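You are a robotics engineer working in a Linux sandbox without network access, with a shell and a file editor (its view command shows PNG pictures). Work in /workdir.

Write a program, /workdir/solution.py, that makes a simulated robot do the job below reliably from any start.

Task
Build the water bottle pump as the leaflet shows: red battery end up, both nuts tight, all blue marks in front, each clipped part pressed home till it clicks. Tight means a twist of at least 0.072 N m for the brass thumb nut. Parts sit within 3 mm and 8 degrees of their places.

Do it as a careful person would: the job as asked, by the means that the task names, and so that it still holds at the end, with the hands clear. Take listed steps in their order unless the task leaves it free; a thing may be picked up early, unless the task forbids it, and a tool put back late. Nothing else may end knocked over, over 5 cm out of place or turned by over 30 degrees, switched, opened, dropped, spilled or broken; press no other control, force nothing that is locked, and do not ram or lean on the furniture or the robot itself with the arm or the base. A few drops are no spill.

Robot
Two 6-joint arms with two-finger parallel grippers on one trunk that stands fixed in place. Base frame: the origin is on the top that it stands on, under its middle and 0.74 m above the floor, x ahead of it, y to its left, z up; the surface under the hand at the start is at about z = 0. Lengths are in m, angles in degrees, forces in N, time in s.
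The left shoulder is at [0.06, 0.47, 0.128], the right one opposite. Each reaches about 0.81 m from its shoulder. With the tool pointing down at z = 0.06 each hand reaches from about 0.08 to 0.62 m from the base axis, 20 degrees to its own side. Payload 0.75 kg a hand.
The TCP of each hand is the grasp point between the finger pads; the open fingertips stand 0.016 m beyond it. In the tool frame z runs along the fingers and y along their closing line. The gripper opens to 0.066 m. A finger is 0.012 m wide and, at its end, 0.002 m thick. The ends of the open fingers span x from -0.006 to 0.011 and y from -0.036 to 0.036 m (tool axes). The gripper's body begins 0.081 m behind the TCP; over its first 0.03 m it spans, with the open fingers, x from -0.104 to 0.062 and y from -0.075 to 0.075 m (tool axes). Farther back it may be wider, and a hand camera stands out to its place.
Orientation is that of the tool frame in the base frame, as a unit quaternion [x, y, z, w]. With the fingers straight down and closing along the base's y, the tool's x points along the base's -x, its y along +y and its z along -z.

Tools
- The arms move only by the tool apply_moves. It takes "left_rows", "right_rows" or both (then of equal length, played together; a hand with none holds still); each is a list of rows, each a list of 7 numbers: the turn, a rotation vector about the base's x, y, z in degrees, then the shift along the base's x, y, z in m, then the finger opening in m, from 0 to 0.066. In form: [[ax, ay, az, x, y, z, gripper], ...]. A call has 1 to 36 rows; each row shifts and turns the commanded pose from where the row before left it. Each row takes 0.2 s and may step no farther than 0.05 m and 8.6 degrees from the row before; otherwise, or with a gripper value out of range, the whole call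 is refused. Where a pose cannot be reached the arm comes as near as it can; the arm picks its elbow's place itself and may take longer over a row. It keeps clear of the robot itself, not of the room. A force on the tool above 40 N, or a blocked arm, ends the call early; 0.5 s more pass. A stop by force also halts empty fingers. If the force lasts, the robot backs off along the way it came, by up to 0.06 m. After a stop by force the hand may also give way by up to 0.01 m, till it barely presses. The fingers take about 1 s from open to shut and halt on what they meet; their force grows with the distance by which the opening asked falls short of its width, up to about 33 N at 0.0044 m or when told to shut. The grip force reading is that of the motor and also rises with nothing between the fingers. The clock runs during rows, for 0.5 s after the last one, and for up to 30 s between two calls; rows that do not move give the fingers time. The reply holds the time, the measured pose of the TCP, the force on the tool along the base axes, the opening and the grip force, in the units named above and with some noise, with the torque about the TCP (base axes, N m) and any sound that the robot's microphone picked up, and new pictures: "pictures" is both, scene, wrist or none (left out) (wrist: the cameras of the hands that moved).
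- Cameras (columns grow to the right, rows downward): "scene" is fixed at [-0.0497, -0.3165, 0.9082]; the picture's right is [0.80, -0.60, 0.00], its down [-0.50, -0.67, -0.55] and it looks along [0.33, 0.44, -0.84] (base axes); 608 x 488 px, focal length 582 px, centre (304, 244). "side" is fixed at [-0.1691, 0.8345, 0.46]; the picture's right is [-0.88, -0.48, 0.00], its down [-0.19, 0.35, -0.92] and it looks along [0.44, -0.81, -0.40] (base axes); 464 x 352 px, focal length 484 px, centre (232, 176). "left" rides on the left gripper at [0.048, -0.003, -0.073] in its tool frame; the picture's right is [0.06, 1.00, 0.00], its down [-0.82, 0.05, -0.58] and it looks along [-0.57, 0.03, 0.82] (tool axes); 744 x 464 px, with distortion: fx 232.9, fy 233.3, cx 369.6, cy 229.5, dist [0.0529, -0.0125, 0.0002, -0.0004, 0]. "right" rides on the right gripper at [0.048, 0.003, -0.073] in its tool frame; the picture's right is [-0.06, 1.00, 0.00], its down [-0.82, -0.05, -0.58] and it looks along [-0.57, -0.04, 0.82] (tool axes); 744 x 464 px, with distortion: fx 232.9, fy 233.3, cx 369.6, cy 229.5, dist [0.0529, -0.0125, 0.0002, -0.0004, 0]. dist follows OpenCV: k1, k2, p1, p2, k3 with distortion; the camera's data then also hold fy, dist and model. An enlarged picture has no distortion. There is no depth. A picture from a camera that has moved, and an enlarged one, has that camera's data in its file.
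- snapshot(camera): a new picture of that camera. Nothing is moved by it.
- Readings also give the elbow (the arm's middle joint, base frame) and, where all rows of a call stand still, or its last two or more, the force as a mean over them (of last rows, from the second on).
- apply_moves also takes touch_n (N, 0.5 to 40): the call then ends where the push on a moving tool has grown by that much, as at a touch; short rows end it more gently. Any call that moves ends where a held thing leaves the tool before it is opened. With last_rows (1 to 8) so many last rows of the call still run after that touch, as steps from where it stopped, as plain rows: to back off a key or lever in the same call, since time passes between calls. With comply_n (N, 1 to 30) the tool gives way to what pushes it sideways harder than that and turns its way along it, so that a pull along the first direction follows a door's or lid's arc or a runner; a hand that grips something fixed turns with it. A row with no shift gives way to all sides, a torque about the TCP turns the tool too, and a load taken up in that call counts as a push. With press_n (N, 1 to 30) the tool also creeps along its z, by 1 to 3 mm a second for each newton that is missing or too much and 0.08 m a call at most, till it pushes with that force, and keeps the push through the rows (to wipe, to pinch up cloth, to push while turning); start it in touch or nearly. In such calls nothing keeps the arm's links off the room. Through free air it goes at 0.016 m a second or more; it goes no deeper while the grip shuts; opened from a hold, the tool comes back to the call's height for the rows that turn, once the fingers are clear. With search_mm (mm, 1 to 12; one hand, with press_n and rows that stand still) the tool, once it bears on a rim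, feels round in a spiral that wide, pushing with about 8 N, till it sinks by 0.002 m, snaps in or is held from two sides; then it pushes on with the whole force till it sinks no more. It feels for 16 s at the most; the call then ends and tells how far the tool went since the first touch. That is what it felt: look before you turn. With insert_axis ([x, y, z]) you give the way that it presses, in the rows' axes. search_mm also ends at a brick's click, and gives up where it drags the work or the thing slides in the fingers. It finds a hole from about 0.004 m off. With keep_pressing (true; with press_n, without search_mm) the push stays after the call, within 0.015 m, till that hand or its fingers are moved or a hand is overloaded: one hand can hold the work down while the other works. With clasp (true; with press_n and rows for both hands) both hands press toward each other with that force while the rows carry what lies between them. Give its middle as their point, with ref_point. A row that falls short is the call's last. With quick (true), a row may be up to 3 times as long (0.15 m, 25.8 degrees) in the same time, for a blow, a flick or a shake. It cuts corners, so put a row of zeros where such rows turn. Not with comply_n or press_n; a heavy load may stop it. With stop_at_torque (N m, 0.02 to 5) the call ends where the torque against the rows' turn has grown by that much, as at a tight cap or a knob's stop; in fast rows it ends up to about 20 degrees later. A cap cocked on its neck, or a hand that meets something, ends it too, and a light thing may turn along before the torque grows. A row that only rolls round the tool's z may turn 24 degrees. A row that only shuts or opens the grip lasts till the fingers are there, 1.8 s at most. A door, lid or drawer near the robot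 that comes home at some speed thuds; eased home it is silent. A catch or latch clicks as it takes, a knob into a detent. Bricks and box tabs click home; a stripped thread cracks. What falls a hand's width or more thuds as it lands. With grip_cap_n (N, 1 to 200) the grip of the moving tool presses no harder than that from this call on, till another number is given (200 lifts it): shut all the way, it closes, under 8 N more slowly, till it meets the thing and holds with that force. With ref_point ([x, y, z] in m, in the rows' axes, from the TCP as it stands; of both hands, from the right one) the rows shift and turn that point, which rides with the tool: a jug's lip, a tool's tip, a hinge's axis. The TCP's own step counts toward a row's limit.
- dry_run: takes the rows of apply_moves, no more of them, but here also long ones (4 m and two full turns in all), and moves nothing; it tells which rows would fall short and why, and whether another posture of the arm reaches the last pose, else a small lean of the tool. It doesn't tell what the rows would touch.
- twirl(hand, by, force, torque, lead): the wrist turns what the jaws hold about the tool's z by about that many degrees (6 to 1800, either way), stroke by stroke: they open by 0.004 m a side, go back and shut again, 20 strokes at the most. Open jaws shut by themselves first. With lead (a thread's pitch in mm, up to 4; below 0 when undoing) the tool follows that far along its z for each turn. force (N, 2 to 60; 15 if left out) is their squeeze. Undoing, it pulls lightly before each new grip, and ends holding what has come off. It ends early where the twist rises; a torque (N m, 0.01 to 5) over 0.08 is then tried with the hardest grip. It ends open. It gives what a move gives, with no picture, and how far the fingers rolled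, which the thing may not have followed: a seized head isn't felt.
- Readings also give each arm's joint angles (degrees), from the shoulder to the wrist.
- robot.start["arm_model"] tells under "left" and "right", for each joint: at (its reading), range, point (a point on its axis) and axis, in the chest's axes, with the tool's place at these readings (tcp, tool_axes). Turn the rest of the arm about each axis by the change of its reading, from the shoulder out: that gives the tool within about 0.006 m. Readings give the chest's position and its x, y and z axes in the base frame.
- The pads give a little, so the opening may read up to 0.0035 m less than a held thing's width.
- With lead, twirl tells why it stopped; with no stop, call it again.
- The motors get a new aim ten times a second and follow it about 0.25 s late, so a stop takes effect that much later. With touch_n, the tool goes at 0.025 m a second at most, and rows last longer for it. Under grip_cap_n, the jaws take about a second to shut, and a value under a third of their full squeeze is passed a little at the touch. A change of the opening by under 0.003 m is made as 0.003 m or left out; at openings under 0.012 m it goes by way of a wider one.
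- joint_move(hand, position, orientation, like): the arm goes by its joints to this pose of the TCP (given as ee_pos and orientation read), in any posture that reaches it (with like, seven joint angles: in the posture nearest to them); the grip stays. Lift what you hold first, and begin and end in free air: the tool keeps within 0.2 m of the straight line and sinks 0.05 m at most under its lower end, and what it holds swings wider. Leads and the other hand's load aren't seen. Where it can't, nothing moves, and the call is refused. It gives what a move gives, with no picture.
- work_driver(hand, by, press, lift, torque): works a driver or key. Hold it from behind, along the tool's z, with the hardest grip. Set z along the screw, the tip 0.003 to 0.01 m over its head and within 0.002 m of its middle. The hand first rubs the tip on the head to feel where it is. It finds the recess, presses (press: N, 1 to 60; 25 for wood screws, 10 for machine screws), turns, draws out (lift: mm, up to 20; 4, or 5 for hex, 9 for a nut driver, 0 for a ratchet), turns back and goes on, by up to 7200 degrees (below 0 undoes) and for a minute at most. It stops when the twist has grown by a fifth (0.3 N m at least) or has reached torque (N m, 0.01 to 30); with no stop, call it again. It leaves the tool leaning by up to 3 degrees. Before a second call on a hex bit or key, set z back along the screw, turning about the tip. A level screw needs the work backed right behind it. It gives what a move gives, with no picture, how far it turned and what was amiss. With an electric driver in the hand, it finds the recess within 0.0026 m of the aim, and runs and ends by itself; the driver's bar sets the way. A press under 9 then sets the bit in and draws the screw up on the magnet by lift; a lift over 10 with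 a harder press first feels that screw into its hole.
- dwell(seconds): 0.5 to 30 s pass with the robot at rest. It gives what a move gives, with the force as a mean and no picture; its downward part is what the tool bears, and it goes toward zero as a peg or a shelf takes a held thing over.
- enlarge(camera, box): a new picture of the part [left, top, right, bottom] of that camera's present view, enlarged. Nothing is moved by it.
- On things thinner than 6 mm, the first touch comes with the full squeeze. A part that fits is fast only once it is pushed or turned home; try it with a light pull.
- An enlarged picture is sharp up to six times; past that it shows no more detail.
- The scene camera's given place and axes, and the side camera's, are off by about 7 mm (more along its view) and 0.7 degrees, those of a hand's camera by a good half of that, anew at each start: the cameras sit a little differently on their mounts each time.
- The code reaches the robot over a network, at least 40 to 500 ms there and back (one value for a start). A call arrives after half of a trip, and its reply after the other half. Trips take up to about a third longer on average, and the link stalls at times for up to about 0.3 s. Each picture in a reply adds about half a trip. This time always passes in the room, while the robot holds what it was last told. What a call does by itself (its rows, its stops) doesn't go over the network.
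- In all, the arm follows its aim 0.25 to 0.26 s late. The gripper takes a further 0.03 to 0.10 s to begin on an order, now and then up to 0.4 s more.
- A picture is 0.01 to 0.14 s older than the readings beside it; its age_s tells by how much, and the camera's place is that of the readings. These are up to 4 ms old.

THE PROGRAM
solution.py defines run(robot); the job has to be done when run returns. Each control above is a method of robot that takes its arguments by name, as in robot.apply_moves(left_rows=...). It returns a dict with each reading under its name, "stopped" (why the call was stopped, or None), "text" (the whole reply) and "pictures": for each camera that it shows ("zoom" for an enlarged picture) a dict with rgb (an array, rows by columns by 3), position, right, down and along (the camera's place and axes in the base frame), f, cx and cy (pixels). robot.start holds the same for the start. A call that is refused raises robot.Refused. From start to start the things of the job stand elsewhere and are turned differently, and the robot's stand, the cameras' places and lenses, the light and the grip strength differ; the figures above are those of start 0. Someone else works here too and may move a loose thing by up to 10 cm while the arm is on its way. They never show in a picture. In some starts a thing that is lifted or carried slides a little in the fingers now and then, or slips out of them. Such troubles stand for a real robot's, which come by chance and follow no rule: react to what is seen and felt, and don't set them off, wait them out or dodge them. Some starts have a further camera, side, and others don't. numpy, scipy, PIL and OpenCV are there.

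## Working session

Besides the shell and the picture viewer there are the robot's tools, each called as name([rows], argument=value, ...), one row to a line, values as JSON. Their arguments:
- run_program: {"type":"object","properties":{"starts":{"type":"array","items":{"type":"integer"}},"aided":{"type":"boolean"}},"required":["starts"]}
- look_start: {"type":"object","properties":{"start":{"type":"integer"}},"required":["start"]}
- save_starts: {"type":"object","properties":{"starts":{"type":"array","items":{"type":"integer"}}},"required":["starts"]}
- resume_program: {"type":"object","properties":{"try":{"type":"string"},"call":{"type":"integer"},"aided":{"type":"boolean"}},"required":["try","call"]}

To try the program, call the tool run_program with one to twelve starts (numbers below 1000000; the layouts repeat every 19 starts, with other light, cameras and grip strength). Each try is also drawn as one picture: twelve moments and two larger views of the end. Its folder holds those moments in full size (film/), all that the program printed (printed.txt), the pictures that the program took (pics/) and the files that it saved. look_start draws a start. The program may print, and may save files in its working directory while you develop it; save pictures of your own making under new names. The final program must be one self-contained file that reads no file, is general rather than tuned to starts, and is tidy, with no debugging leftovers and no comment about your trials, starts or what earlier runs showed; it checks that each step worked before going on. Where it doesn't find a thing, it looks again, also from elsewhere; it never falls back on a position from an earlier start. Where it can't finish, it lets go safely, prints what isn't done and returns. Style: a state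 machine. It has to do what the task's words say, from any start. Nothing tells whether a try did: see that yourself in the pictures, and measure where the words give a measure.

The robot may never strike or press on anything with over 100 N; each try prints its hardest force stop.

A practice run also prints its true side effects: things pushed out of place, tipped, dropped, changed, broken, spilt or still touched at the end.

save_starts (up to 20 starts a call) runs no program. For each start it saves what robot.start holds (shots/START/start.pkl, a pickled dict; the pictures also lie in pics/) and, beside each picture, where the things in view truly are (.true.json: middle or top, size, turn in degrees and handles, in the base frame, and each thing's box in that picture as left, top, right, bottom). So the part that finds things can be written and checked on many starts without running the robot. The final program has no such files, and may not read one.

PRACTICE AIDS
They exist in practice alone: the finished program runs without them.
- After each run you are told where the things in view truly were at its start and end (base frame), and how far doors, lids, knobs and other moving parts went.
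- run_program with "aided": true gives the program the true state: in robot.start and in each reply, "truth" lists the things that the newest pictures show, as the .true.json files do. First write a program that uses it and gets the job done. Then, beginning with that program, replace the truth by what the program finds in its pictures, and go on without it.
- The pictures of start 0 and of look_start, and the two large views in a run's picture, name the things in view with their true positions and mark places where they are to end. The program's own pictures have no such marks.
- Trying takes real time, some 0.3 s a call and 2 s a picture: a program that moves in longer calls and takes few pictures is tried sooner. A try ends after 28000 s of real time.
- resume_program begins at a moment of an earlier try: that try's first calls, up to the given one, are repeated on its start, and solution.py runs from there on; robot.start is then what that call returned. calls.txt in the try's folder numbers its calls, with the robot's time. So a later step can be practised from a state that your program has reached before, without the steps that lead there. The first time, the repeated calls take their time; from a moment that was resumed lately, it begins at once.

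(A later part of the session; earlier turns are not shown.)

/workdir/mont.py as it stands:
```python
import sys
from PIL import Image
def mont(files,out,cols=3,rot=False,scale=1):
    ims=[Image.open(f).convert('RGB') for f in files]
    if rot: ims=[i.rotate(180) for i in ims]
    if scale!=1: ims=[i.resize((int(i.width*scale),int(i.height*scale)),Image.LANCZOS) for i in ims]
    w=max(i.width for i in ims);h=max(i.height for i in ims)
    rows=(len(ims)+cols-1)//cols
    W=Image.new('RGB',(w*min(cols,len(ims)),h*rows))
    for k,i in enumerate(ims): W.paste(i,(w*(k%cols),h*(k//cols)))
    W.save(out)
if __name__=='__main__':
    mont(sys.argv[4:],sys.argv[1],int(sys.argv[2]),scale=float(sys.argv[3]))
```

run_program(starts=[1,5,9], aided=true)

```text
start 1: the program ran to its end; ended at 12 s after 24 calls; force stops 0; side effects: none; picture: runs/003_start1/film.png
truly, at the start (base frame, m): red valve middle [0.258, 0.033, 0.017], turned 173.0 degrees; blue battery middle [0.3, 0.205, 0.042], turned 109.0 degrees; white spacer middle [0.31, 0.25, 0.043], turned -90.0 degrees; white spacer middle [0.31, 0.31, 0.043], turned -90.0 degrees; green circuit board middle [0.395, 0.25, 0.027], turned -90.0 degrees; blue lamp ring middle [0.354, -0.236, 0.009], turned 103.0 degrees; pump head middle [0.203, 0.235, 0.02], turned -34.0 degrees; pump motor middle [0.422, 0.345, 0.021], turned -33.0 degrees; brass thumb nut middle [0.269, -0.051, 0.014], turned 146.0 degrees; brass thumb nut middle [0.256, -0.093, 0.014], turned -54.0 degrees; black pump shell middle [0.453, 0.046, 0.038], turned 82.0 degrees; grey pump lid middle [0.32, -0.05, 0.022], turned -90.0 degrees; silver key middle [0.279, -0.147, 0.017], turned -37.0 degrees; steel spout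 middle [0.465, -0.122, 0.013], turned -98.0 degrees; pump base middle [0.345, 0.085, 0.067], turned -90.0 degrees; pump parts board middle [0.325, 0.085, 0.026], turned -90.0 degrees
truly, at the end (base frame, m): red valve middle [0.258, 0.033, 0.017], turned 173.0 degrees; blue battery middle [0.3, 0.205, 0.042], turned 109.0 degrees; white spacer middle [0.31, 0.25, 0.043], turned -90.0 degrees; white spacer middle [0.31, 0.31, 0.043], turned -90.0 degrees; green circuit board middle [0.395, 0.25, 0.027], turned -90.0 degrees; blue lamp ring middle [0.354, -0.236, 0.009], turned 103.0 degrees; pump head middle [0.203, 0.235, 0.02], turned -34.0 degrees; pump motor middle [0.422, 0.345, 0.021], turned -33.0 degrees; brass thumb nut middle [0.269, -0.051, 0.014], turned 146.0 degrees; brass thumb nut middle [0.256, -0.093, 0.014], turned -54.0 degrees; black pump shell middle [0.453, 0.046, 0.038], turned 82.0 degrees; grey pump lid middle [0.32, -0.05, 0.022], turned -90.0 degrees; silver key middle [0.279, -0.147, 0.017], turned -37.0 degrees; steel spout middle [0.465, -0.122, 0.013], turned -98.0 degrees; pump base middle [0.345, 0.085, 0.067], turned -90.0 degrees; pump parts board middle [0.325, 0.085, 0.026], turned -90.0 degrees
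 short': 'row 1 (row 1: joint 5 at its end (1 is at the shoulder); short by 0.336 m and 0.0 degrees; no clear posture reaches the last pose from here)', 'truth': [{'name': 'red valve', 'centre': [0.258, 0.033, 0.017], 'size': [0.015, 0.015, 0.016], 'yaw': 173.0, 'tilt': 0, 'foot_top_z': [0.009, 0.025]}, {'name': 'blue battery', 'centre': [0.3, 0.205, 0.042], 'size': [0.018, 0.018, 0.065], 'yaw': 109.0, 'tilt': 0, 'foot_top_z': [0.009, 0.074]}, {'name': 'white spacer', 'centre': [0.31, 0.25, 0.043], 'size': [0.012, 0.012, 0.067], 'yaw': -90.0, 'tilt': 0, 'foot_top_z': [0.009, 0.076]}, {'name': 'white spacer', 'centre': [0.31, 0.31, 0.043], 'size': [0.012, 0.012, 0.067], 'yaw': -90.0, 'tilt': 0, 'foot_top_z': [0.009, 0.076]}, {'name': 'green circuit board', 'centre': [0.395, 0.25, 0.027], 'size': [0.08, 0.04, 0.011], 'yaw': -90.0, 'tilt': 0, 'foot_top_z': [0.021, 0.032]}, {'name': 'blue lamp ring', 'centre': [0.354, -0.236, 0.009], 'size': [0.032, 0.03, 0.008], 'yaw': 103.0, 'tilt': 20, 'foot_top_z': [-0.001, 0.019]}, {'name': 'pump head', 'centre': [0.203, 0.235, 0.02], 'size': [0.026, 0.026, 0.022], 'yaw': -34.0, 'tilt': 0, 'foot_top_z': [0.009, 0.031]}, {'name': 'pump motor', 'centre': [0.422, 0.345, 0.021], 'size': [0.024, 0.024, 0.039], 'yaw': -33.0, 'tilt': 90, 'foot_top_z': [0.009, 0.033]}, {'name': 'brass thumb nut', 'centre': [0.269, -0.051, 0.014], 'size': [0.015, 0.015, 0.01], 'yaw': 146.0, 'tilt': 0, 'foot_top_z': [0.009, 0.019]}, {'name': 'brass thumb nut', 'centre': [0.256, -0.093, 0.014], 'size': [0.015, 0.015, 0.01], 'yaw': -54.0, 'tilt': 0, 'foot_top_z': [0.009, 0.019]}, {'name': 'black pump shell', 'centre': [0.453, 0.046, 0.038], 'size': [0.093, 0.057, 0.094], 'yaw': 82.0, 'tilt': 90, 'foot_top_z': [0.009, 0.066]}, {'name': 'grey pump lid', 'centre': [0.32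, -0.05, 0.022], 'size': [0.093, 0.057, 0.027], 'yaw': -90.0, 'tilt': 0, 'foot_top_z': [0.009, 0.036]}, {'name': 'silver key', 'centre': [0.279, -0.147, 0.017], 'size': [0.024, 0.024, 0.015], 'yaw': -37.0, 'tilt': 0, 'foot_top_z': [0.009, 0.024]}, {'name': 'steel spout', 'centre': [0.465, -0.122, 0.013], 'size': [0.081, 0.015, 0.053], 'yaw': -98.0, 'tilt': 90, 'foot_top_z': [0.005, 0.02]}, {'name': 'pump base', 'centre': [0.345, 0.085, 0.067], 'size': [0.093, 0.057, 0.117], 'yaw': -90.0, 'tilt': 0, 'foot_top_z': [0.009, 0.126]}, {'name': 'pump parts board', 'centre': [0.325, 0.085, 0.026], 'size': [0.62, 0.27, 0.053], 'yaw': -90.0, 'tilt': 0, 'foot_top_z': [0.0, 0.053]}], 'pictures': {}}

start 5: the program ran to its end; ended at 13 s after 24 calls; force stops 0; side effects: none; picture: runs/003_start5/film.png
truly, at the start (base frame, m): red valve middle [0.363, 0.371, 0.017], turned -19.0 degrees; blue battery middle [0.292, 0.212, 0.042], turned -64.0 degrees; white spacer middle [0.31, 0.25, 0.043], turned -90.0 degrees; white spacer middle [0.31, 0.31, 0.043], turned -90.0 degrees; green circuit board middle [0.395, 0.25, 0.027], turned -90.0 degrees; blue lamp ring middle [0.284, -0.13, 0.013], turned 31.0 degrees; pump head middle [0.246, 0.022, 0.02], turned -10.0 degrees; pump motor middle [0.284, 0.126, 0.021], turned -13.0 degrees; brass thumb nut middle [0.248, -0.044, 0.014], turned 90.0 degrees; brass thumb nut middle [0.233, -0.11, 0.014], turned 2.0 degrees; black pump shell middle [0.404, -0.034, 0.038], turned 83.0 degrees; grey pump lid middle [0.32, -0.05, 0.022], turned -90.0 degrees; silver key middle [0.309, -0.234, 0.007], turned -78.0 degrees; steel spout middle [0.434, -0.143, 0.015], turned 120.0 degrees; pump base middle [0.345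, 0.085, 0.067], turned -90.0 degrees; pump parts board middle [0.325, 0.085, 0.026], turned -90.0 degrees
truly, at the end (base frame, m): red valve middle [0.363, 0.371, 0.017], turned -19.0 degrees; blue battery middle [0.292, 0.212, 0.042], turned -64.0 degrees; white spacer middle [0.31, 0.25, 0.043], turned -90.0 degrees; white spacer middle [0.31, 0.31, 0.043], turned -90.0 degrees; green circuit board middle [0.395, 0.25, 0.027], turned -90.0 degrees; blue lamp ring middle [0.284, -0.13, 0.013], turned 31.0 degrees; pump head middle [0.246, 0.022, 0.02], turned -10.0 degrees; pump motor middle [0.284, 0.126, 0.021], turned -13.0 degrees; brass thumb nut middle [0.248, -0.044, 0.014], turned 90.0 degrees; brass thumb nut middle [0.233, -0.11, 0.014], turned 2.0 degrees; black pump shell middle [0.404, -0.034, 0.038], turned 83.0 degrees; grey pump lid middle [0.32, -0.05, 0.022], turned -90.0 degrees; silver key middle [0.309, -0.234, 0.007], turned -78.0 degrees; steel spout middle [0.434, -0.143, 0.015], turned 120.0 degrees; pump base middle [0.345, 0.085, 0.067], turned -90.0 degrees; pump parts board middle [0.325, 0.085, 0.026], turned -90.0 degrees
ll short': 'row 1 (row 1: joint 5 at its end (1 is at the shoulder); short by 0.323 m and 0.0 degrees; no clear posture reaches the last pose from here)', 'truth': [{'name': 'red valve', 'centre': [0.363, 0.371, 0.017], 'size': [0.015, 0.015, 0.016], 'yaw': -19.0, 'tilt': 0, 'foot_top_z': [0.009, 0.025]}, {'name': 'blue battery', 'centre': [0.292, 0.212, 0.042], 'size': [0.018, 0.018, 0.065], 'yaw': -64.0, 'tilt': 0, 'foot_top_z': [0.009, 0.074]}, {'name': 'white spacer', 'centre': [0.31, 0.25, 0.043], 'size': [0.012, 0.012, 0.067], 'yaw': -90.0, 'tilt': 0, 'foot_top_z': [0.009, 0.076]}, {'name': 'white spacer',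 'centre': [0.31, 0.31, 0.043], 'size': [0.012, 0.012, 0.067], 'yaw': -90.0, 'tilt': 0, 'foot_top_z': [0.009, 0.076]}, {'name': 'green circuit board', 'centre': [0.395, 0.25, 0.027], 'size': [0.08, 0.04, 0.011], 'yaw': -90.0, 'tilt': 0, 'foot_top_z': [0.021, 0.032]}, {'name': 'blue lamp ring', 'centre': [0.284, -0.13, 0.013], 'size': [0.032, 0.03, 0.008], 'yaw': 31.0, 'tilt': 0, 'foot_top_z': [0.009, 0.017]}, {'name': 'pump head', 'centre': [0.246, 0.022, 0.02], 'size': [0.026, 0.026, 0.022], 'yaw': -10.0, 'tilt': 0, 'foot_top_z': [0.009, 0.031]}, {'name': 'pump motor', 'centre': [0.284, 0.126, 0.021], 'size': [0.024, 0.024, 0.039], 'yaw': -13.0, 'tilt': 90, 'foot_top_z': [0.009, 0.033]}, {'name': 'brass thumb nut', 'centre': [0.248, -0.044, 0.014], 'size': [0.015, 0.015, 0.01], 'yaw': 90.0, 'tilt': 0, 'foot_top_z': [0.009, 0.019]}, {'name': 'brass thumb nut', 'centre': [0.233, -0.11, 0.014], 'size': [0.015, 0.015, 0.01], 'yaw': 2.0, 'tilt': 0, 'foot_top_z': [0.009, 0.019]}, {'name': 'black pump shell', 'centre': [0.404, -0.034, 0.038], 'size': [0.093, 0.057, 0.094], 'yaw': 83.0, 'tilt': 90, 'foot_top_z': [0.009, 0.066]}, {'name': 'grey pump lid', 'centre': [0.32, -0.05, 0.022], 'size': [0.093, 0.057, 0.027], 'yaw': -90.0, 'tilt': 0, 'foot_top_z': [0.009, 0.036]}, {'name': 'silver key', 'centre': [0.309, -0.234, 0.007], 'size': [0.024, 0.024, 0.015], 'yaw': -78.0, 'tilt': 32, 'foot_top_z': [-0.007, 0.022]}, {'name': 'steel spout', 'centre': [0.434, -0.143, 0.015], 'size': [0.081, 0.015, 0.053], 'yaw': 120.0, 'tilt': 94, 'foot_top_z': [0.004, 0.026]}, {'name': 'pump base', 'centre': [0.345, 0.085, 0.067], 'size': [0.093, 0.057, 0.117], 'yaw': -90.0, 'tilt': 0, 'foot_top_z': [0.009, 0.126]}, {'name': 'pump parts board', 'centre': [0.325, 0.085, 0.026], 'size': [0.62, 0.27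, 0.053], 'yaw': -90.0, 'tilt': 0, 'foot_top_z': [0.0, 0.053]}], 'pictures': {}}

start 9: the program ran to its end; ended at 13 s after 24 calls; force stops 0; side effects: none; picture: runs/003_start9/film.png
truly, at the start (base frame, m): red valve middle [0.177, 0.25, 0.008], turned -149.0 degrees; blue battery middle [0.321, 0.109, 0.042], turned 141.0 degrees; white spacer middle [0.31, 0.2, 0.043], turned -90.0 degrees; white spacer middle [0.31, 0.26, 0.043], turned -90.0 degrees; green circuit board middle [0.395, 0.2, 0.027], turned -90.0 degrees; blue lamp ring middle [0.331, -0.219, 0.013], turned -88.0 degrees; pump head middle [0.261, 0.005, 0.02], turned 125.0 degrees; pump motor middle [0.364, 0.132, 0.021], turned 130.0 degrees; brass thumb nut middle [0.24, -0.065, 0.014], turned -90.0 degrees; brass thumb nut middle [0.25, -0.166, 0.014], turned -103.0 degrees; black pump shell middle [0.446, -0.096, 0.038], turned -176.0 degrees; grey pump lid middle [0.329, -0.1, 0.022], turned -94.0 degrees; silver key middle [0.315, -0.297, 0.008], turned 66.0 degrees; steel spout middle [0.481, -0.177, 0.011], turned 131.0 degrees; pump base middle [0.345, 0.035, 0.067], turned -90.0 degrees; pump parts board middle [0.325, 0.035, 0.026], turned -90.0 degrees
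truly, at the end (base frame, m): red valve middle [0.177, 0.25, 0.008], turned -149.0 degrees; blue battery middle [0.321, 0.109, 0.042], turned 141.0 degrees; white spacer middle [0.31, 0.2, 0.043], turned -90.0 degrees; white spacer middle [0.31, 0.26, 0.043], turned -90.0 degrees; green circuit board middle [0.395, 0.2, 0.027], turned -90.0 degrees; blue lamp ring middle [0.331, -0.219, 0.013], turned -88.0 degrees; pump head middle [0.261, 0.005, 0.02], turned 125.0 degrees; pump motor middle [0.364, 0.132, 0.021], turned 130.0 degrees; brass thumb nut middle [0.24, -0.065, 0.014], turned -90.0 degrees; brass thumb nut middle [0.25, -0.166, 0.014], turned -103.0 degrees; black pump shell middle [0.446, -0.096, 0.038], turned -176.0 degrees; grey pump lid middle [0.329, -0.1, 0.022], turned -94.0 degrees; silver key middle [0.315, -0.297, 0.008], turned 66.0 degrees; steel spout middle [0.481, -0.177, 0.011], turned 131.0 degrees; pump base middle [0.345, 0.035, 0.067], turned -90.0 degrees; pump parts board middle [0.325, 0.035, 0.026], turned -90.0 degrees
e)', 'left hand would fall short': 'row 1 (row 1: the arm is stretched; short by 0.4 m and 0.0 degrees; no clear posture reaches the last pose from here)', 'truth': [{'name': 'red valve', 'centre': [0.177, 0.25, 0.008], 'size': [0.015, 0.015, 0.016], 'yaw': -149.0, 'tilt': 0, 'foot_top_z': [0.0, 0.016]}, {'name': 'blue battery', 'centre': [0.321, 0.109, 0.042], 'size': [0.018, 0.018, 0.065], 'yaw': 141.0, 'tilt': 0, 'foot_top_z': [0.009, 0.074]}, {'name': 'white spacer', 'centre': [0.31, 0.2, 0.043], 'size': [0.012, 0.012, 0.067], 'yaw': -90.0, 'tilt': 0, 'foot_top_z': [0.009, 0.076]}, {'name': 'white spacer', 'centre': [0.31, 0.26, 0.043], 'size': [0.012, 0.012, 0.067], 'yaw': -90.0, 'tilt': 0, 'foot_top_z': [0.009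, 0.076]}, {'name': 'green circuit board', 'centre': [0.395, 0.2, 0.027], 'size': [0.08, 0.04, 0.011], 'yaw': -90.0, 'tilt': 0, 'foot_top_z': [0.021, 0.032]}, {'name': 'blue lamp ring', 'centre': [0.331, -0.219, 0.013], 'size': [0.032, 0.03, 0.008], 'yaw': -88.0, 'tilt': 0, 'foot_top_z': [0.009, 0.017]}, {'name': 'pump head', 'centre': [0.261, 0.005, 0.02], 'size': [0.026, 0.026, 0.022], 'yaw': 125.0, 'tilt': 0, 'foot_top_z': [0.009, 0.031]}, {'name': 'pump motor', 'centre': [0.364, 0.132, 0.021], 'size': [0.024, 0.024, 0.039], 'yaw': 130.0, 'tilt': 90, 'foot_top_z': [0.006, 0.036]}, {'name': 'brass thumb nut', 'centre': [0.24, -0.065, 0.014], 'size': [0.015, 0.015, 0.01], 'yaw': -90.0, 'tilt': 0, 'foot_top_z': [0.009, 0.019]}, {'name': 'brass thumb nut', 'centre': [0.25, -0.166, 0.014], 'size': [0.015, 0.015, 0.01], 'yaw': -103.0, 'tilt': 0, 'foot_top_z': [0.009, 0.019]}, {'name': 'black pump shell', 'centre': [0.446, -0.096, 0.038], 'size': [0.093, 0.057, 0.094], 'yaw': -176.0, 'tilt': 90, 'foot_top_z': [0.009, 0.066]}, {'name': 'grey pump lid', 'centre': [0.329, -0.1, 0.022], 'size': [0.093, 0.057, 0.027], 'yaw': -94.0, 'tilt': 0, 'foot_top_z': [0.009, 0.036]}, {'name': 'silver key', 'centre': [0.315, -0.297, 0.008], 'size': [0.024, 0.024, 0.015], 'yaw': 66.0, 'tilt': 0, 'foot_top_z': [0.0, 0.015]}, {'name': 'steel spout', 'centre': [0.481, -0.177, 0.011], 'size': [0.081, 0.015, 0.053], 'yaw': 131.0, 'tilt': 99, 'foot_top_z': [-0.007, 0.028]}, {'name': 'pump base', 'centre': [0.345, 0.035, 0.067], 'size': [0.093, 0.057, 0.117], 'yaw': -90.0, 'tilt': 0, 'foot_top_z': [0.009, 0.126]}, {'name': 'pump parts board', 'centre': [0.325, 0.035, 0.026], 'size': [0.62, 0.27, 0.053], 'yaw': -90.0, 'tilt': 0, 'foot_top_z': [0.0, 0.053]}], 'pictures': {}}
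```

```bash
cd /workdir; cut -c1-420 runs/003_start1/printed.txt; python3 mont.py v/a.png 3 1 runs/003_start1/pics/00[1-9]_zoom.png;python3 mont.py v/b.png 3 1 runs/003_start5/pics/00[1-9]_zoom.png; python3 mont.py v/c.png 3 1 runs/003_start9/pics/00[1-9]_zoom.png
```

```text
dict_keys(['stopped', 'text', 'time_s', 'left_ee_pos', 'left_orientation', 'left_contact_force', 'left_ft_torque', 'left_grip_width', 'left_grip_force', 'left_joint angles', 'left_elbow', 'right_ee_pos', 'right_orientation', 'right_contact_force', 'right_ft_torque', 'right_grip_width', 'right_grip_force', 'right_joint angles', 'right_elbow', 'chest position', 'chest axes', 'truth', 'pictures', 'arm_model'])
[{'name': 'red valve', 'centre': [0.258, 0.033, 0.017], 'size': [0.015, 0.015, 0.016], 'yaw': 173.0, 'tilt': 0, 'foot_top_z': [0.009, 0.025]}, {'name': 'blue battery', 'centre': [0.3, 0.205, 0.042], 'size': [0.018, 0.018, 0.065], 'yaw': 109.0, 'tilt': 0, 'foot_top_z': [0.009, 0.074]}]
[0, 0, 0] 1.8 [0.3264, 0.2629, 0.2751] [0.001, 1.0, 0.008, -0.008] [0.3, 1.5, -1.1] [38.0, -2.7, 0.0, 84.2, -0.1, 99.8, 37.8] 0.46
[0.02, 0, 0] 2.5 [0.3422, 0.2639, 0.2743] [0.0, 1.0, 0.01, -0.011] [-5.1, 2.3, -3.2] [36.2, -0.2, 0.0, 81.4, -0.1, 100.3, 36.2] 0.92
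[0, 0, 0] 3.3 [0.3425, 0.2637, 0.2744] [0.0, 1.0, 0.009, -0.01] [-3.7, 3.2, -3.9] [36.2, -0.1, 0.0, 81.4, -0.1, 100.4, 36.2] 1.35
[0.001, 0, 0] 4.1 [0.3441, 0.2632, 0.2741] [0.0, 1.0, 0.009, -0.01] [-4.5, 3.0, -3.1] [36.1, 0.2, 0.0, 81.0, -0.1, 100.4, 36.0] 1.8
[0.001, 0, 0] 4.9 [0.345, 0.2629, 0.2744] [0.001, 1.0, 0.009, -0.01] [-3.9, 3.1, -3.6] [36.1, 0.3, 0.0, 80.7, -0.1, 100.5, 35.9] 2.23
[0.001, 0, 0] 5.7 [0.3468, 0.2626, 0.2743] [0.0, 1.0, 0.009, -0.01] [-4.3, 4.0, -3.7] [36.0, 0.6, 0.0, 80.4, -0.1, 100.5, 35.8] 2.67
[-0.001, 0, 0] 6.4 [0.3468, 0.2626, 0.2743] [0.0, 1.0, 0.009, -0.01] [-1.0, 0.2, -1.4] [36.0, 0.6, 0.0, 80.4, -0.1, 100.5, 35.8] 3.19
[-0.001, 0, 0] 7.2 [0.3468, 0.2626, 0.2743] [0.0, 1.0, 0.009, -0.01] [0.0, 0.2, 0.0] [36.0, 0.6, 0.0, 80.4, -0.1, 100.5, 35.8] 3.6
[-0.001, 0, 0] 8.0 [0.3466, 0.2627, 0.2743] [0.0, 1.0, 0.01, -0.01] [-0.7, 1.6, -1.8] [36.0, 0.6, 0.0, 80.4, -0.1, 100.5, 35.8] 4.01
[-0.001, 0, 0] 8.8 [0.3466, 0.2627, 0.2743] [0.0, 1.0, 0.01, -0.01] [-0.8, 1.4, -1.4] [36.0, 0.6, 0.0, 80.4, -0.1, 100.6, 35.8] 4.41
[-0.001, 0, 0] 9.5 [0.3466, 0.2627, 0.2743] [0.0, 1.0, 0.01, -0.01] [1.4, -0.5, -0.8] [36.0, 0.6, 0.0, 80.4, -0.1, 100.5, 35.9] 4.81
[-0.001, 0, 0] 10.3 [0.3466, 0.2622, 0.2742] [0.001, 1.0, 0.009, -0.01] [3.7, -1.8, 2.4] [36.0, 0.6, 0.0, 80.4, -0.1, 100.5, 35.9] 5.2
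[0, 0, 0.02] 11.1 [0.3435, 0.2641, 0.2933] [0.001, 1.0, 0.009, -0.01] [-4.4, 3.3, -3.0] [36.1, 0.7, 0.0, 76.7, -0.1, 104.2, 35.9] 5.63
[0, 0, -0.02] 11.9 [0.346, 0.262, 0.275] [0.001, 1.0, 0.009, -0.01] [4.1, -2.7, 3.2] [36.1, 0.6, 0.0, 80.3, -0.1, 100.7, 36.0] 6.19
time_s: 11.9
left_ee_pos: [0.346, 0.262, 0.275]
left_orientation: [0.001, 1.0, 0.009, -0.01]
left_contact_force: [4.1, -2.7, 3.2]
left_ft_torque: [0.0, 0.08, -0.03]
left_grip_width: 0.066
left_grip_force: 0.1
left_joint angles: [36.1, 0.6, 0.0, 80.3, -0.1, 100.7, 36.0]
left_elbow: [0.1109, 0.4331, 0.4269]
right_ee_pos: [0.3464, -0.0645, 0.2341]
right_orientation: [-0.005, 1.0, -0.01, -0.009]
right_contact_force: [1.7, 2.4, 1.3]
right_ft_torque: [-0.04, 0.0, -0.05]
right_grip_width: 0.066
right_grip_force: 0.1
right_joint angles: [54.7, 33.4, 0.0, 39.5, 0.2, 108.6, 54.3]
right_elbow: [0.1841, -0.294, 0.346]
left joints allow a turn about the tool's z of: [210.0, -130.0]
chest position: [0.0001, -0.0001, 0.1279]
chest axes: [[1.0, 0.0, 0.0], [0.0, 1.0, 0.0], [0.0, 0.0, 1.0]]
dict_keys(['stopped', 'text', 'time_s', 'left_ee_pos', 'left_orientation', 'left_contact_force', 'left_ft_torque', 'left_grip_width', 'left_grip_force', 'left_joint angles', 'left_elbow', 'right_ee_pos', 'right_orientation', 'right_contact_force', 'right_ft_torque', 'right_grip_width', 'right_grip_force', 'right_joint angles', 'right_elbow', "left joints allow a turn about the tool's z of", 'chest position', 'chest a
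{'stopped': None, 'text': 'left hand would fall short: row 1 (row 1: joint 5 at its end (1 is at the shoulder); short by 0.336 m and 0.0 degrees; no clear posture reaches the last pose from here)', 'left hand would fall short': 'row 1 (row 1: joint 5 at its end (1 is at the shoulder); short by 0.336 m and 0.0 degrees; no clear posture reaches the last pose from here)', 'truth': [{'name': 'red valve', 'centre': [0.258
```

View /workdir/v/a.png

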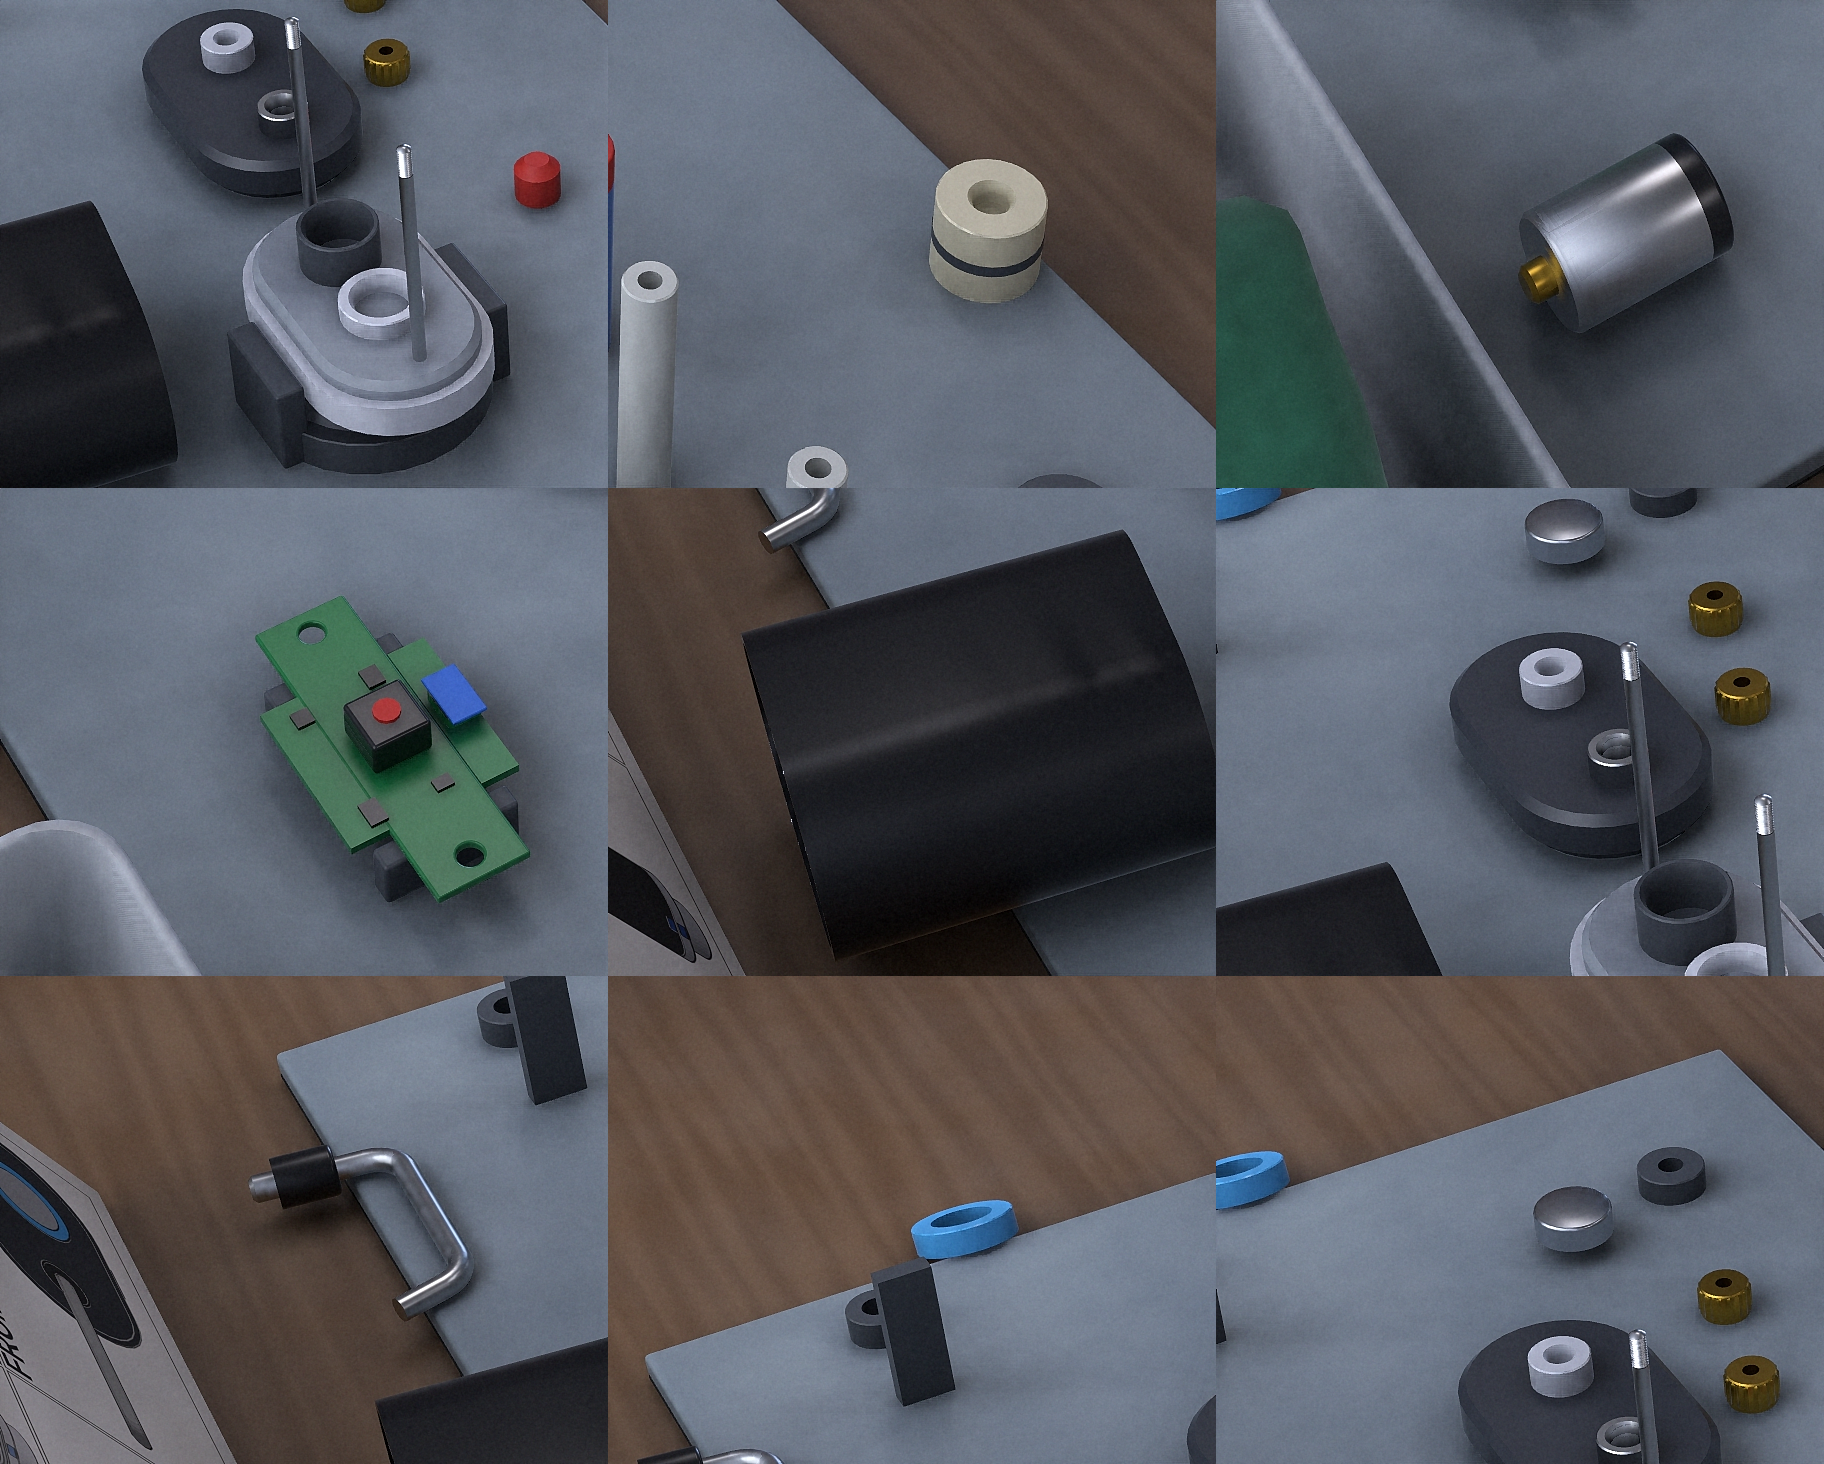

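View /workdir/v/b.png

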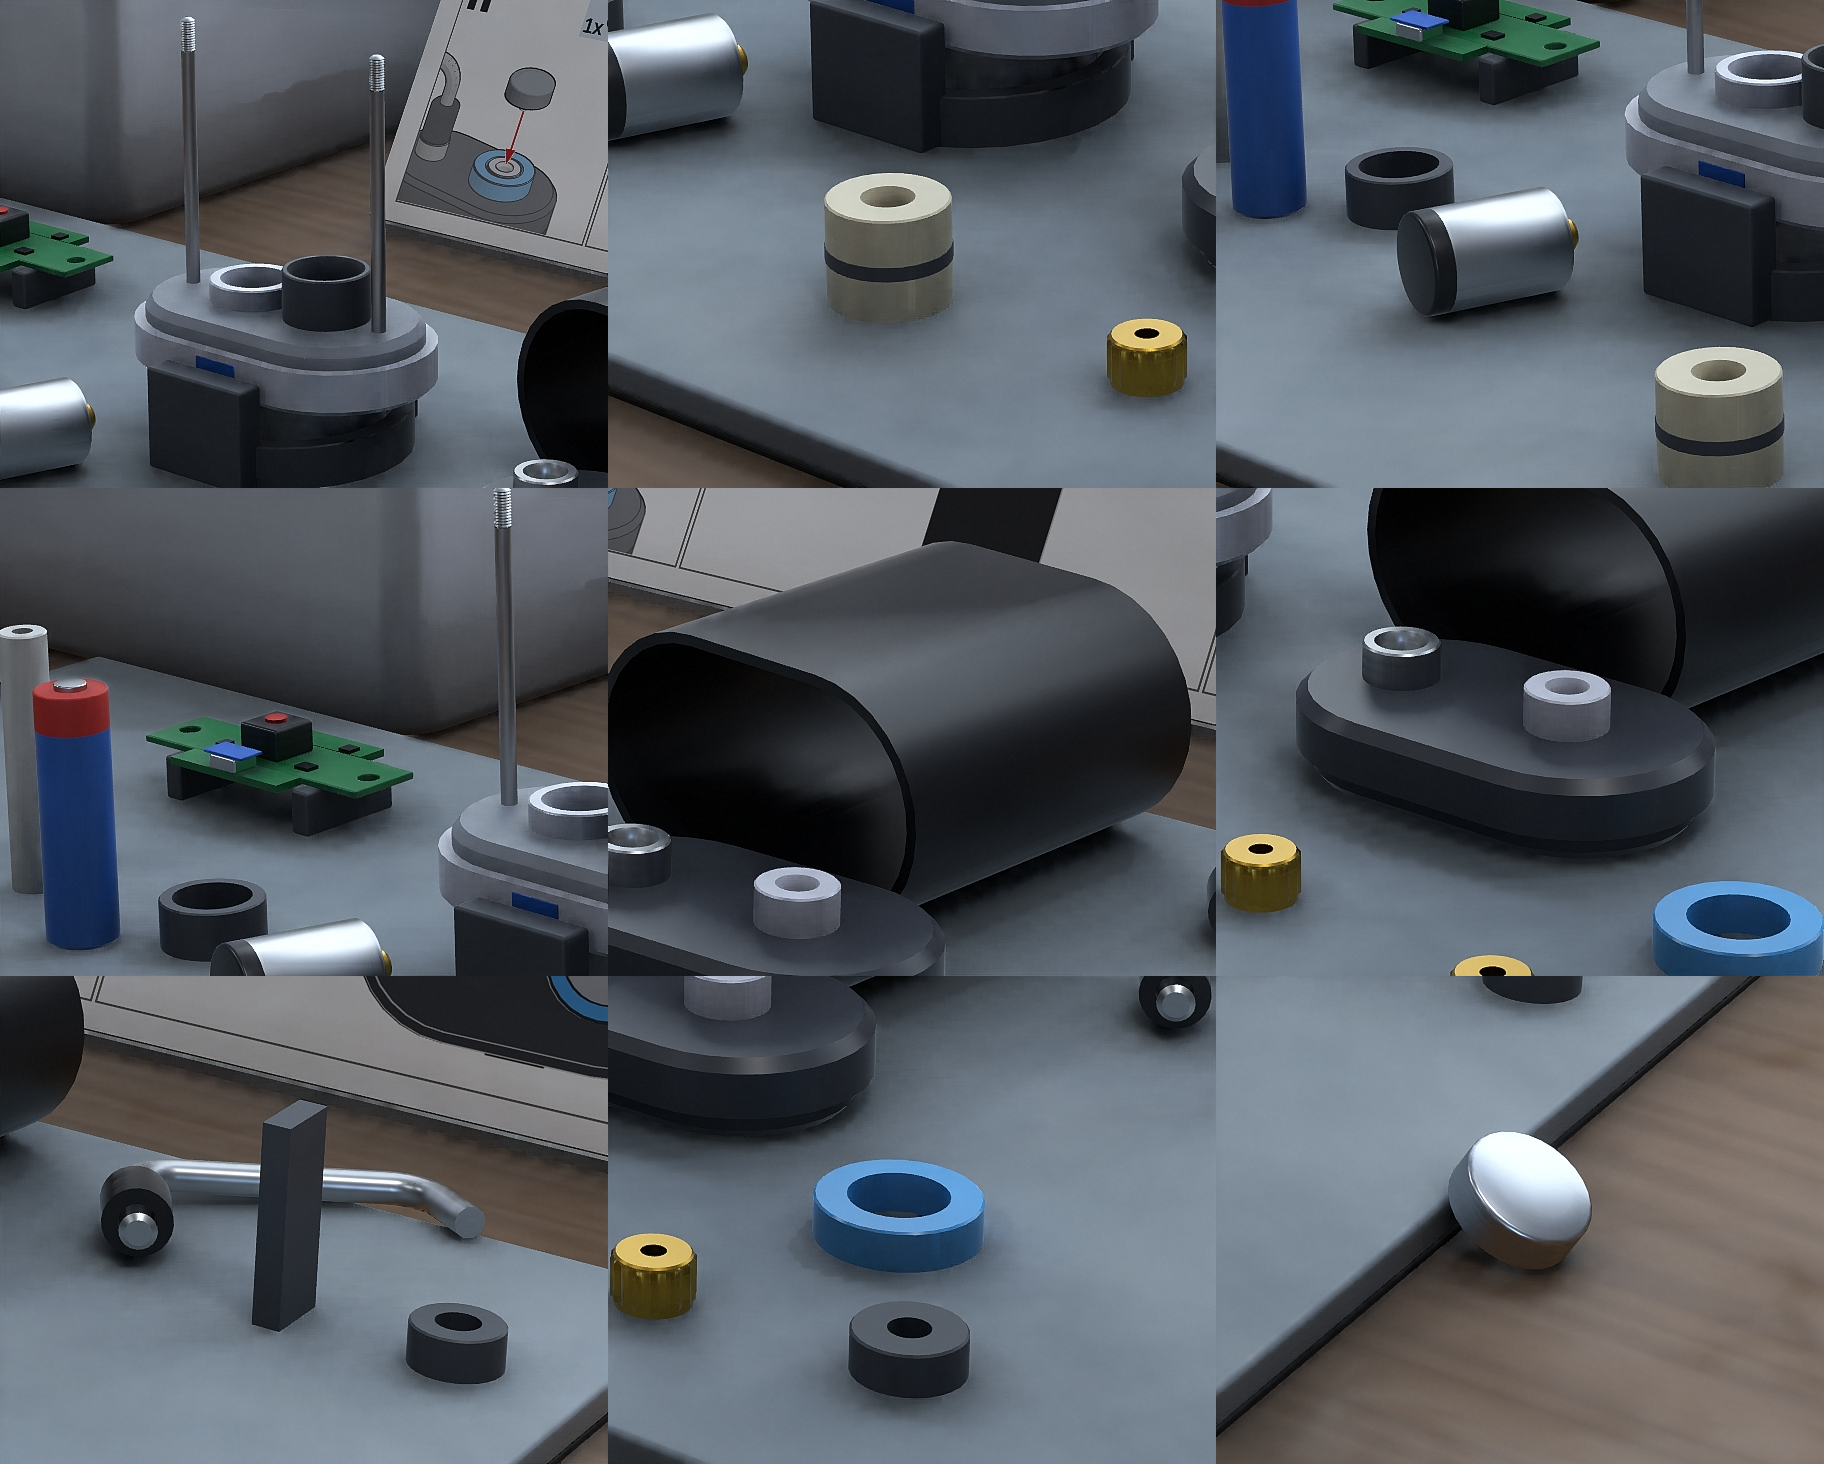

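```bash
cd /workdir; df -h . | tail -1; ls -l --time-style=full-iso runs/003_start*/pics/001_zoom.png runs/003_start*/printed.txt | awk '{print $7,$9}'
mkdir -p src exp
cat > src/a_geom.py <<'E'
import itertools
from dataclasses import dataclass, field

import cv2
import numpy as np
from scipy.spatial.transform import Rotation

MM = 0.001
DEG = np.pi / 180
EX, EY, EZ = np.eye(3)


# ---------------------------------------------------------------------------
# Geometry: poses are 4 x 4 matrices, twists are [turn, shift]
# ---------------------------------------------------------------------------

def norm(v):
    return np.sqrt((np.asarray(v) ** 2).sum(-1))


def unit(v):
    return v / np.maximum(norm(v), 1e-12)[..., None]


def rot(vector):
    return cv2.Rodrigues(np.asarray(vector, float))[0]


def rotvec(matrix):
    return Rotation.from_matrix(matrix[..., :3, :3]).as_rotvec()


def pose(R=None, p=(0, 0, 0)):
    T = np.eye(4)
    if R is not None:
        T[:3, :3] = R
    T[:3, 3] = p
    return T


def shift(x=0.0, y=0.0, z=0.0):
    return pose(None, (x, y, z))


def turn(axis, degrees):
    return pose(rot(np.asarray(axis) * degrees * DEG))


def inv(T):
    return np.linalg.inv(T)


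def apply(T, points):
    return np.asarray(points) @ T[:3, :3].T + T[:3, 3]


def nudged(T, twist):
    """T turned about its own origin and shifted, both along the outer axes."""
    return pose(rot(twist[:3]) @ T[:3, :3], T[:3, 3] + twist[3:])


def twist_between(A, B):
    return np.r_[rotvec(B[:3, :3] @ A[:3, :3].T), B[:3, 3] - A[:3, 3]]


def swing(a, b):
    """The shortest rotation that takes direction a to direction b."""
    axis = np.cross(a, b)
    if norm(axis) < 1e-9:
        return np.eye(3) if a @ b > 0 else rot(np.pi * unit(np.cross(a, EX + 0.3 * EY)))
    return rot(unit(axis) * np.arctan2(norm(axis), a @ b))


def angle(a, b):
    return np.arctan2(norm(np.cross(a, b)), np.dot(a, b))


def wrap(a):
    return (a + np.pi) % (2 * np.pi) - np.pi


class Chain:
    """Kinematics of one arm: waist, shoulder, elbow and a three-axis wrist."""

    JOINTS = [0, 1, 3, 4, 5, 6]

    def __init__(self, model, chest):
        at = np.array(model["at"])[self.JOINTS] * DEG
        points = np.array(model["point"])[self.JOINTS] + chest
        axes = np.array(model["axis"])[self.JOINTS]
        self.shoulder, elbow, wrist = points[1], points[2], points[4]
        tcp = np.array(model["tcp"]) + chest
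        self.upper, self.fore, self.hand = norm(elbow - self.shoulder), norm(wrist - elbow), norm(tcp - wrist)
        self.signs = np.sign([axes[0, 2], 1, 1, axes[3] @ (wrist - elbow), 1, axes[5] @ (tcp - wrist)])
        self.limits = np.sort(np.array(model["range"])[self.JOINTS] * DEG * self.signs[:, None], axis=1)
        rise = elbow - self.shoulder
        self.crook = np.arctan2(rise @ np.cross(axes[1], EZ), rise[2]) - at[1]

    def from_reading(self, angles):
        return np.array(angles)[self.JOINTS] * DEG * self.signs

    def to_reading(self, q):
        return np.insert(q * self.signs / DEG, 2, 0.0).tolist()

    def links(self, q):
        """The tool's pose, and a point on and the direction of each joint's axis."""
        R1 = rot(EZ * q[0])
        R3 = R1 @ rot(EY * (q[1] + q[2]))
        R4 = R3 @ rot(EZ * q[3])
        R6 = R4 @ rot(EY * q[4]) @ rot(EZ * q[5])
        elbow = self.shoulder + self.upper * (R1 @ rot(EY * (q[1] + self.crook)))[:, 2]
        wrist = elbow + self.fore * R3[:, 2]
        points = np.array([self.shoulder, self.shoulder, elbow, wrist, wrist, wrist])
        axes = np.array([EZ, R1[:, 1], R1[:, 1], R3[:, 2], R4[:, 1], R6[:, 2]])
        return pose(R6, wrist + self.hand * R6[:, 2]), points, axes

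    def forward(self, q):
        return self.links(q)[0]

    def jacobian(self, q):
        T, points, axes = self.links(q)
        return np.vstack([axes.T, np.cross(axes, T[:3, 3] - points).T])

    def inverse(self, T):
        """Joint angles for one tool pose or many, and how far (rad) they are from a limit."""
        R = T[..., :3, :3]
        w = T[..., :3, 3] - self.hand * R[..., 2] - self.shoulder
        reach = norm(w)
        q0 = np.arctan2(w[..., 1], w[..., 0])
        cosine = (reach ** 2 - self.upper ** 2 - self.fore ** 2) / (2 * self.upper * self.fore)
        bend = np.arccos(np.clip(cosine, -1, 1))
        lean = (np.arccos(w[..., 2] / reach)
                - np.arctan2(self.fore * np.sin(bend), self.upper + self.fore * np.cos(bend)))
        forearm = Rotation.from_euler("ZY", np.stack([q0, lean + bend], -1).reshape(-1, 2)).as_matrix()
        W = np.swapaxes(forearm.reshape(R.shape), -1, -2) @ R
        q = np.stack([q0, lean - self.crook, bend + self.crook, np.arctan2(W[..., 1, 2], W[..., 0, 2]),
                      np.arccos(np.clip(W[..., 2, 2], -1, 1)), np.arctan2(W[..., 2, 1], -W[..., 2, 0])], -1)
        room = np.minimum(q - self.limits[:, 0], self.limits[:, 1] - q).min(-1)
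        return q, np.minimum(room, np.minimum(bend, q[..., 4]) - 12 * DEG)
E
cat > devhead.py <<'E'

# ---- development only ----
import pickle as _pk, time as _tm, sys as _sys
_LOG = open('log.txt', 'w', buffering=1)
def log(*a):
    print(*[np.round(x, 4).tolist() if isinstance(x, np.ndarray) else round(float(x), 4) if isinstance(x, float) else x for x in a], file=_LOG)
class Rec:
    def __init__(s, robot):
        s._r = robot; s.start = robot.start; s.Refused = robot.Refused
        s._f = open('rec.pkl', 'wb'); s.n = 0; s.spent = {}
        s._put('start', {}, robot.start)
    def _put(s, name, kw, r):
        r = dict(r)
        r['pictures'] = {c: dict(p, rgb=None) for c, p in r.get('pictures', {}).items()}
        _pk.dump((name, kw, r), s._f); s._f.flush()
    def __getattr__(s, name):
        f = getattr(s._r, name)
        def call(**kw):
            t = _tm.time()
            r = f(**kw)
            s.n += 1
            c = s.spent.setdefault(name, [0, 0]); c[0] += 1; c[1] = round(c[1] + _tm.time() - t, 2)
            s._put(name, kw, r)
            return r
        return call
E
cat > exp/sysid.py <<'E'
def run(robot):
    robot=Rec(robot)
    s=robot.start
    rng=np.random.default_rng(0)
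    def rd(r): return pose(Rotation.from_quat(r['left_orientation']).as_matrix(),r['left_ee_pos'])
    r=robot.joint_move(hand='right',position=[0.3,-0.35,0.22],orientation=[0,1,0,0])
    r=robot.joint_move(hand='left',position=[0.33,0.1,0.18],orientation=[0,1,0,0])
    def mv(d,n=1,**k): return robot.apply_moves(left_rows=[[0,0,0,*(np.array(d)/n),0.066]]*n,**k)
    for i in range(3): mv([0,0,0],3)
    for ax in range(3):
        for sg in (1,-1):
            for i in range(12): mv(np.eye(3)[ax]*sg*0.001,1)
    for i in range(3): mv([0,0,0],10)
    for i in range(40): mv(rng.normal(size=3)*0.004,2)
    for i in range(3): robot.dwell(seconds=3)
    log(robot.spent)
E
cat > mk.sh <<'E'
#!/bin/bash
# mk.sh exp/x.py : library + dev helpers + experiment
cd /workdir; cat src/*.py devhead.py "$@" > solution.py; python3 -m py_compile solution.py; cat src/*.py > lib.py
E
chmod +x mk.sh; ./mk.sh exp/sysid.py
```

```text
/dev/vda        252G  1.5G   80G   2% /
00:00:00.000000000 runs/003_start1/pics/001_zoom.png
00:10:42.142801232 runs/003_start1/printed.txt
00:00:00.000000000 runs/003_start5/pics/001_zoom.png
00:10:42.799916252 runs/003_start5/printed.txt
00:00:00.000000000 runs/003_start9/pics/001_zoom.png
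00:10:42.445311638 runs/003_start9/printed.txt
```

run_program(starts=[1])

```text
start 1: the program ran to its end; ended at 121 s after 123 calls; force stops 0; side effects: none; picture: runs/004_start1/film.png
truly, at the start (base frame, m): red valve middle [0.258, 0.033, 0.017], turned 173.0 degrees; blue battery middle [0.3, 0.205, 0.042], turned 109.0 degrees; white spacer middle [0.31, 0.25, 0.043], turned -90.0 degrees; white spacer middle [0.31, 0.31, 0.043], turned -90.0 degrees; green circuit board middle [0.395, 0.25, 0.027], turned -90.0 degrees; blue lamp ring middle [0.354, -0.236, 0.009], turned 103.0 degrees; pump head middle [0.203, 0.235, 0.02], turned -34.0 degrees; pump motor middle [0.422, 0.345, 0.021], turned -33.0 degrees; brass thumb nut middle [0.269, -0.051, 0.014], turned 146.0 degrees; brass thumb nut middle [0.256, -0.093, 0.014], turned -54.0 degrees; black pump shell middle [0.453, 0.046, 0.038], turned 82.0 degrees; grey pump lid middle [0.32, -0.05, 0.022], turned -90.0 degrees; silver key middle [0.279, -0.147, 0.017], turned -37.0 degrees; steel spout middle [0.465, -0.122, 0.013], turned -98.0 degrees; pump base middle [0.345, 0.085, 0.067], turned -90.0 degrees; pump parts board middle [0.325, 0.085, 0.026], turned -90.0 degrees
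truly, at the end (base frame, m): red valve middle [0.258, 0.033, 0.017], turned 173.0 degrees; blue battery middle [0.3, 0.205, 0.042], turned 109.0 degrees; white spacer middle [0.31, 0.25, 0.043], turned -90.0 degrees; white spacer middle [0.31, 0.31, 0.043], turned -90.0 degrees; green circuit board middle [0.395, 0.25, 0.027], turned -90.0 degrees; blue lamp ring middle [0.354, -0.236, 0.009], turned 103.0 degrees; pump head middle [0.203, 0.235, 0.02], turned -34.0 degrees; pump motor middle [0.422, 0.345, 0.021], turned -33.0 degrees; brass thumb nut middle [0.269, -0.051, 0.014], turned 146.0 degrees; brass thumb nut middle [0.256, -0.093, 0.014], turned -54.0 degrees; black pump shell middle [0.453, 0.046, 0.038], turned 82.0 degrees; grey pump lid middle [0.32, -0.05, 0.022], turned -90.0 degrees; silver key middle [0.279, -0.147, 0.017], turned -37.0 degrees; steel spout middle [0.465, -0.122, 0.013], turned -98.0 degrees; pump base middle [0.345, 0.085, 0.067], turned -90.0 degrees; pump parts board middle [0.325, 0.085, 0.026], turned -90.0 degrees
```

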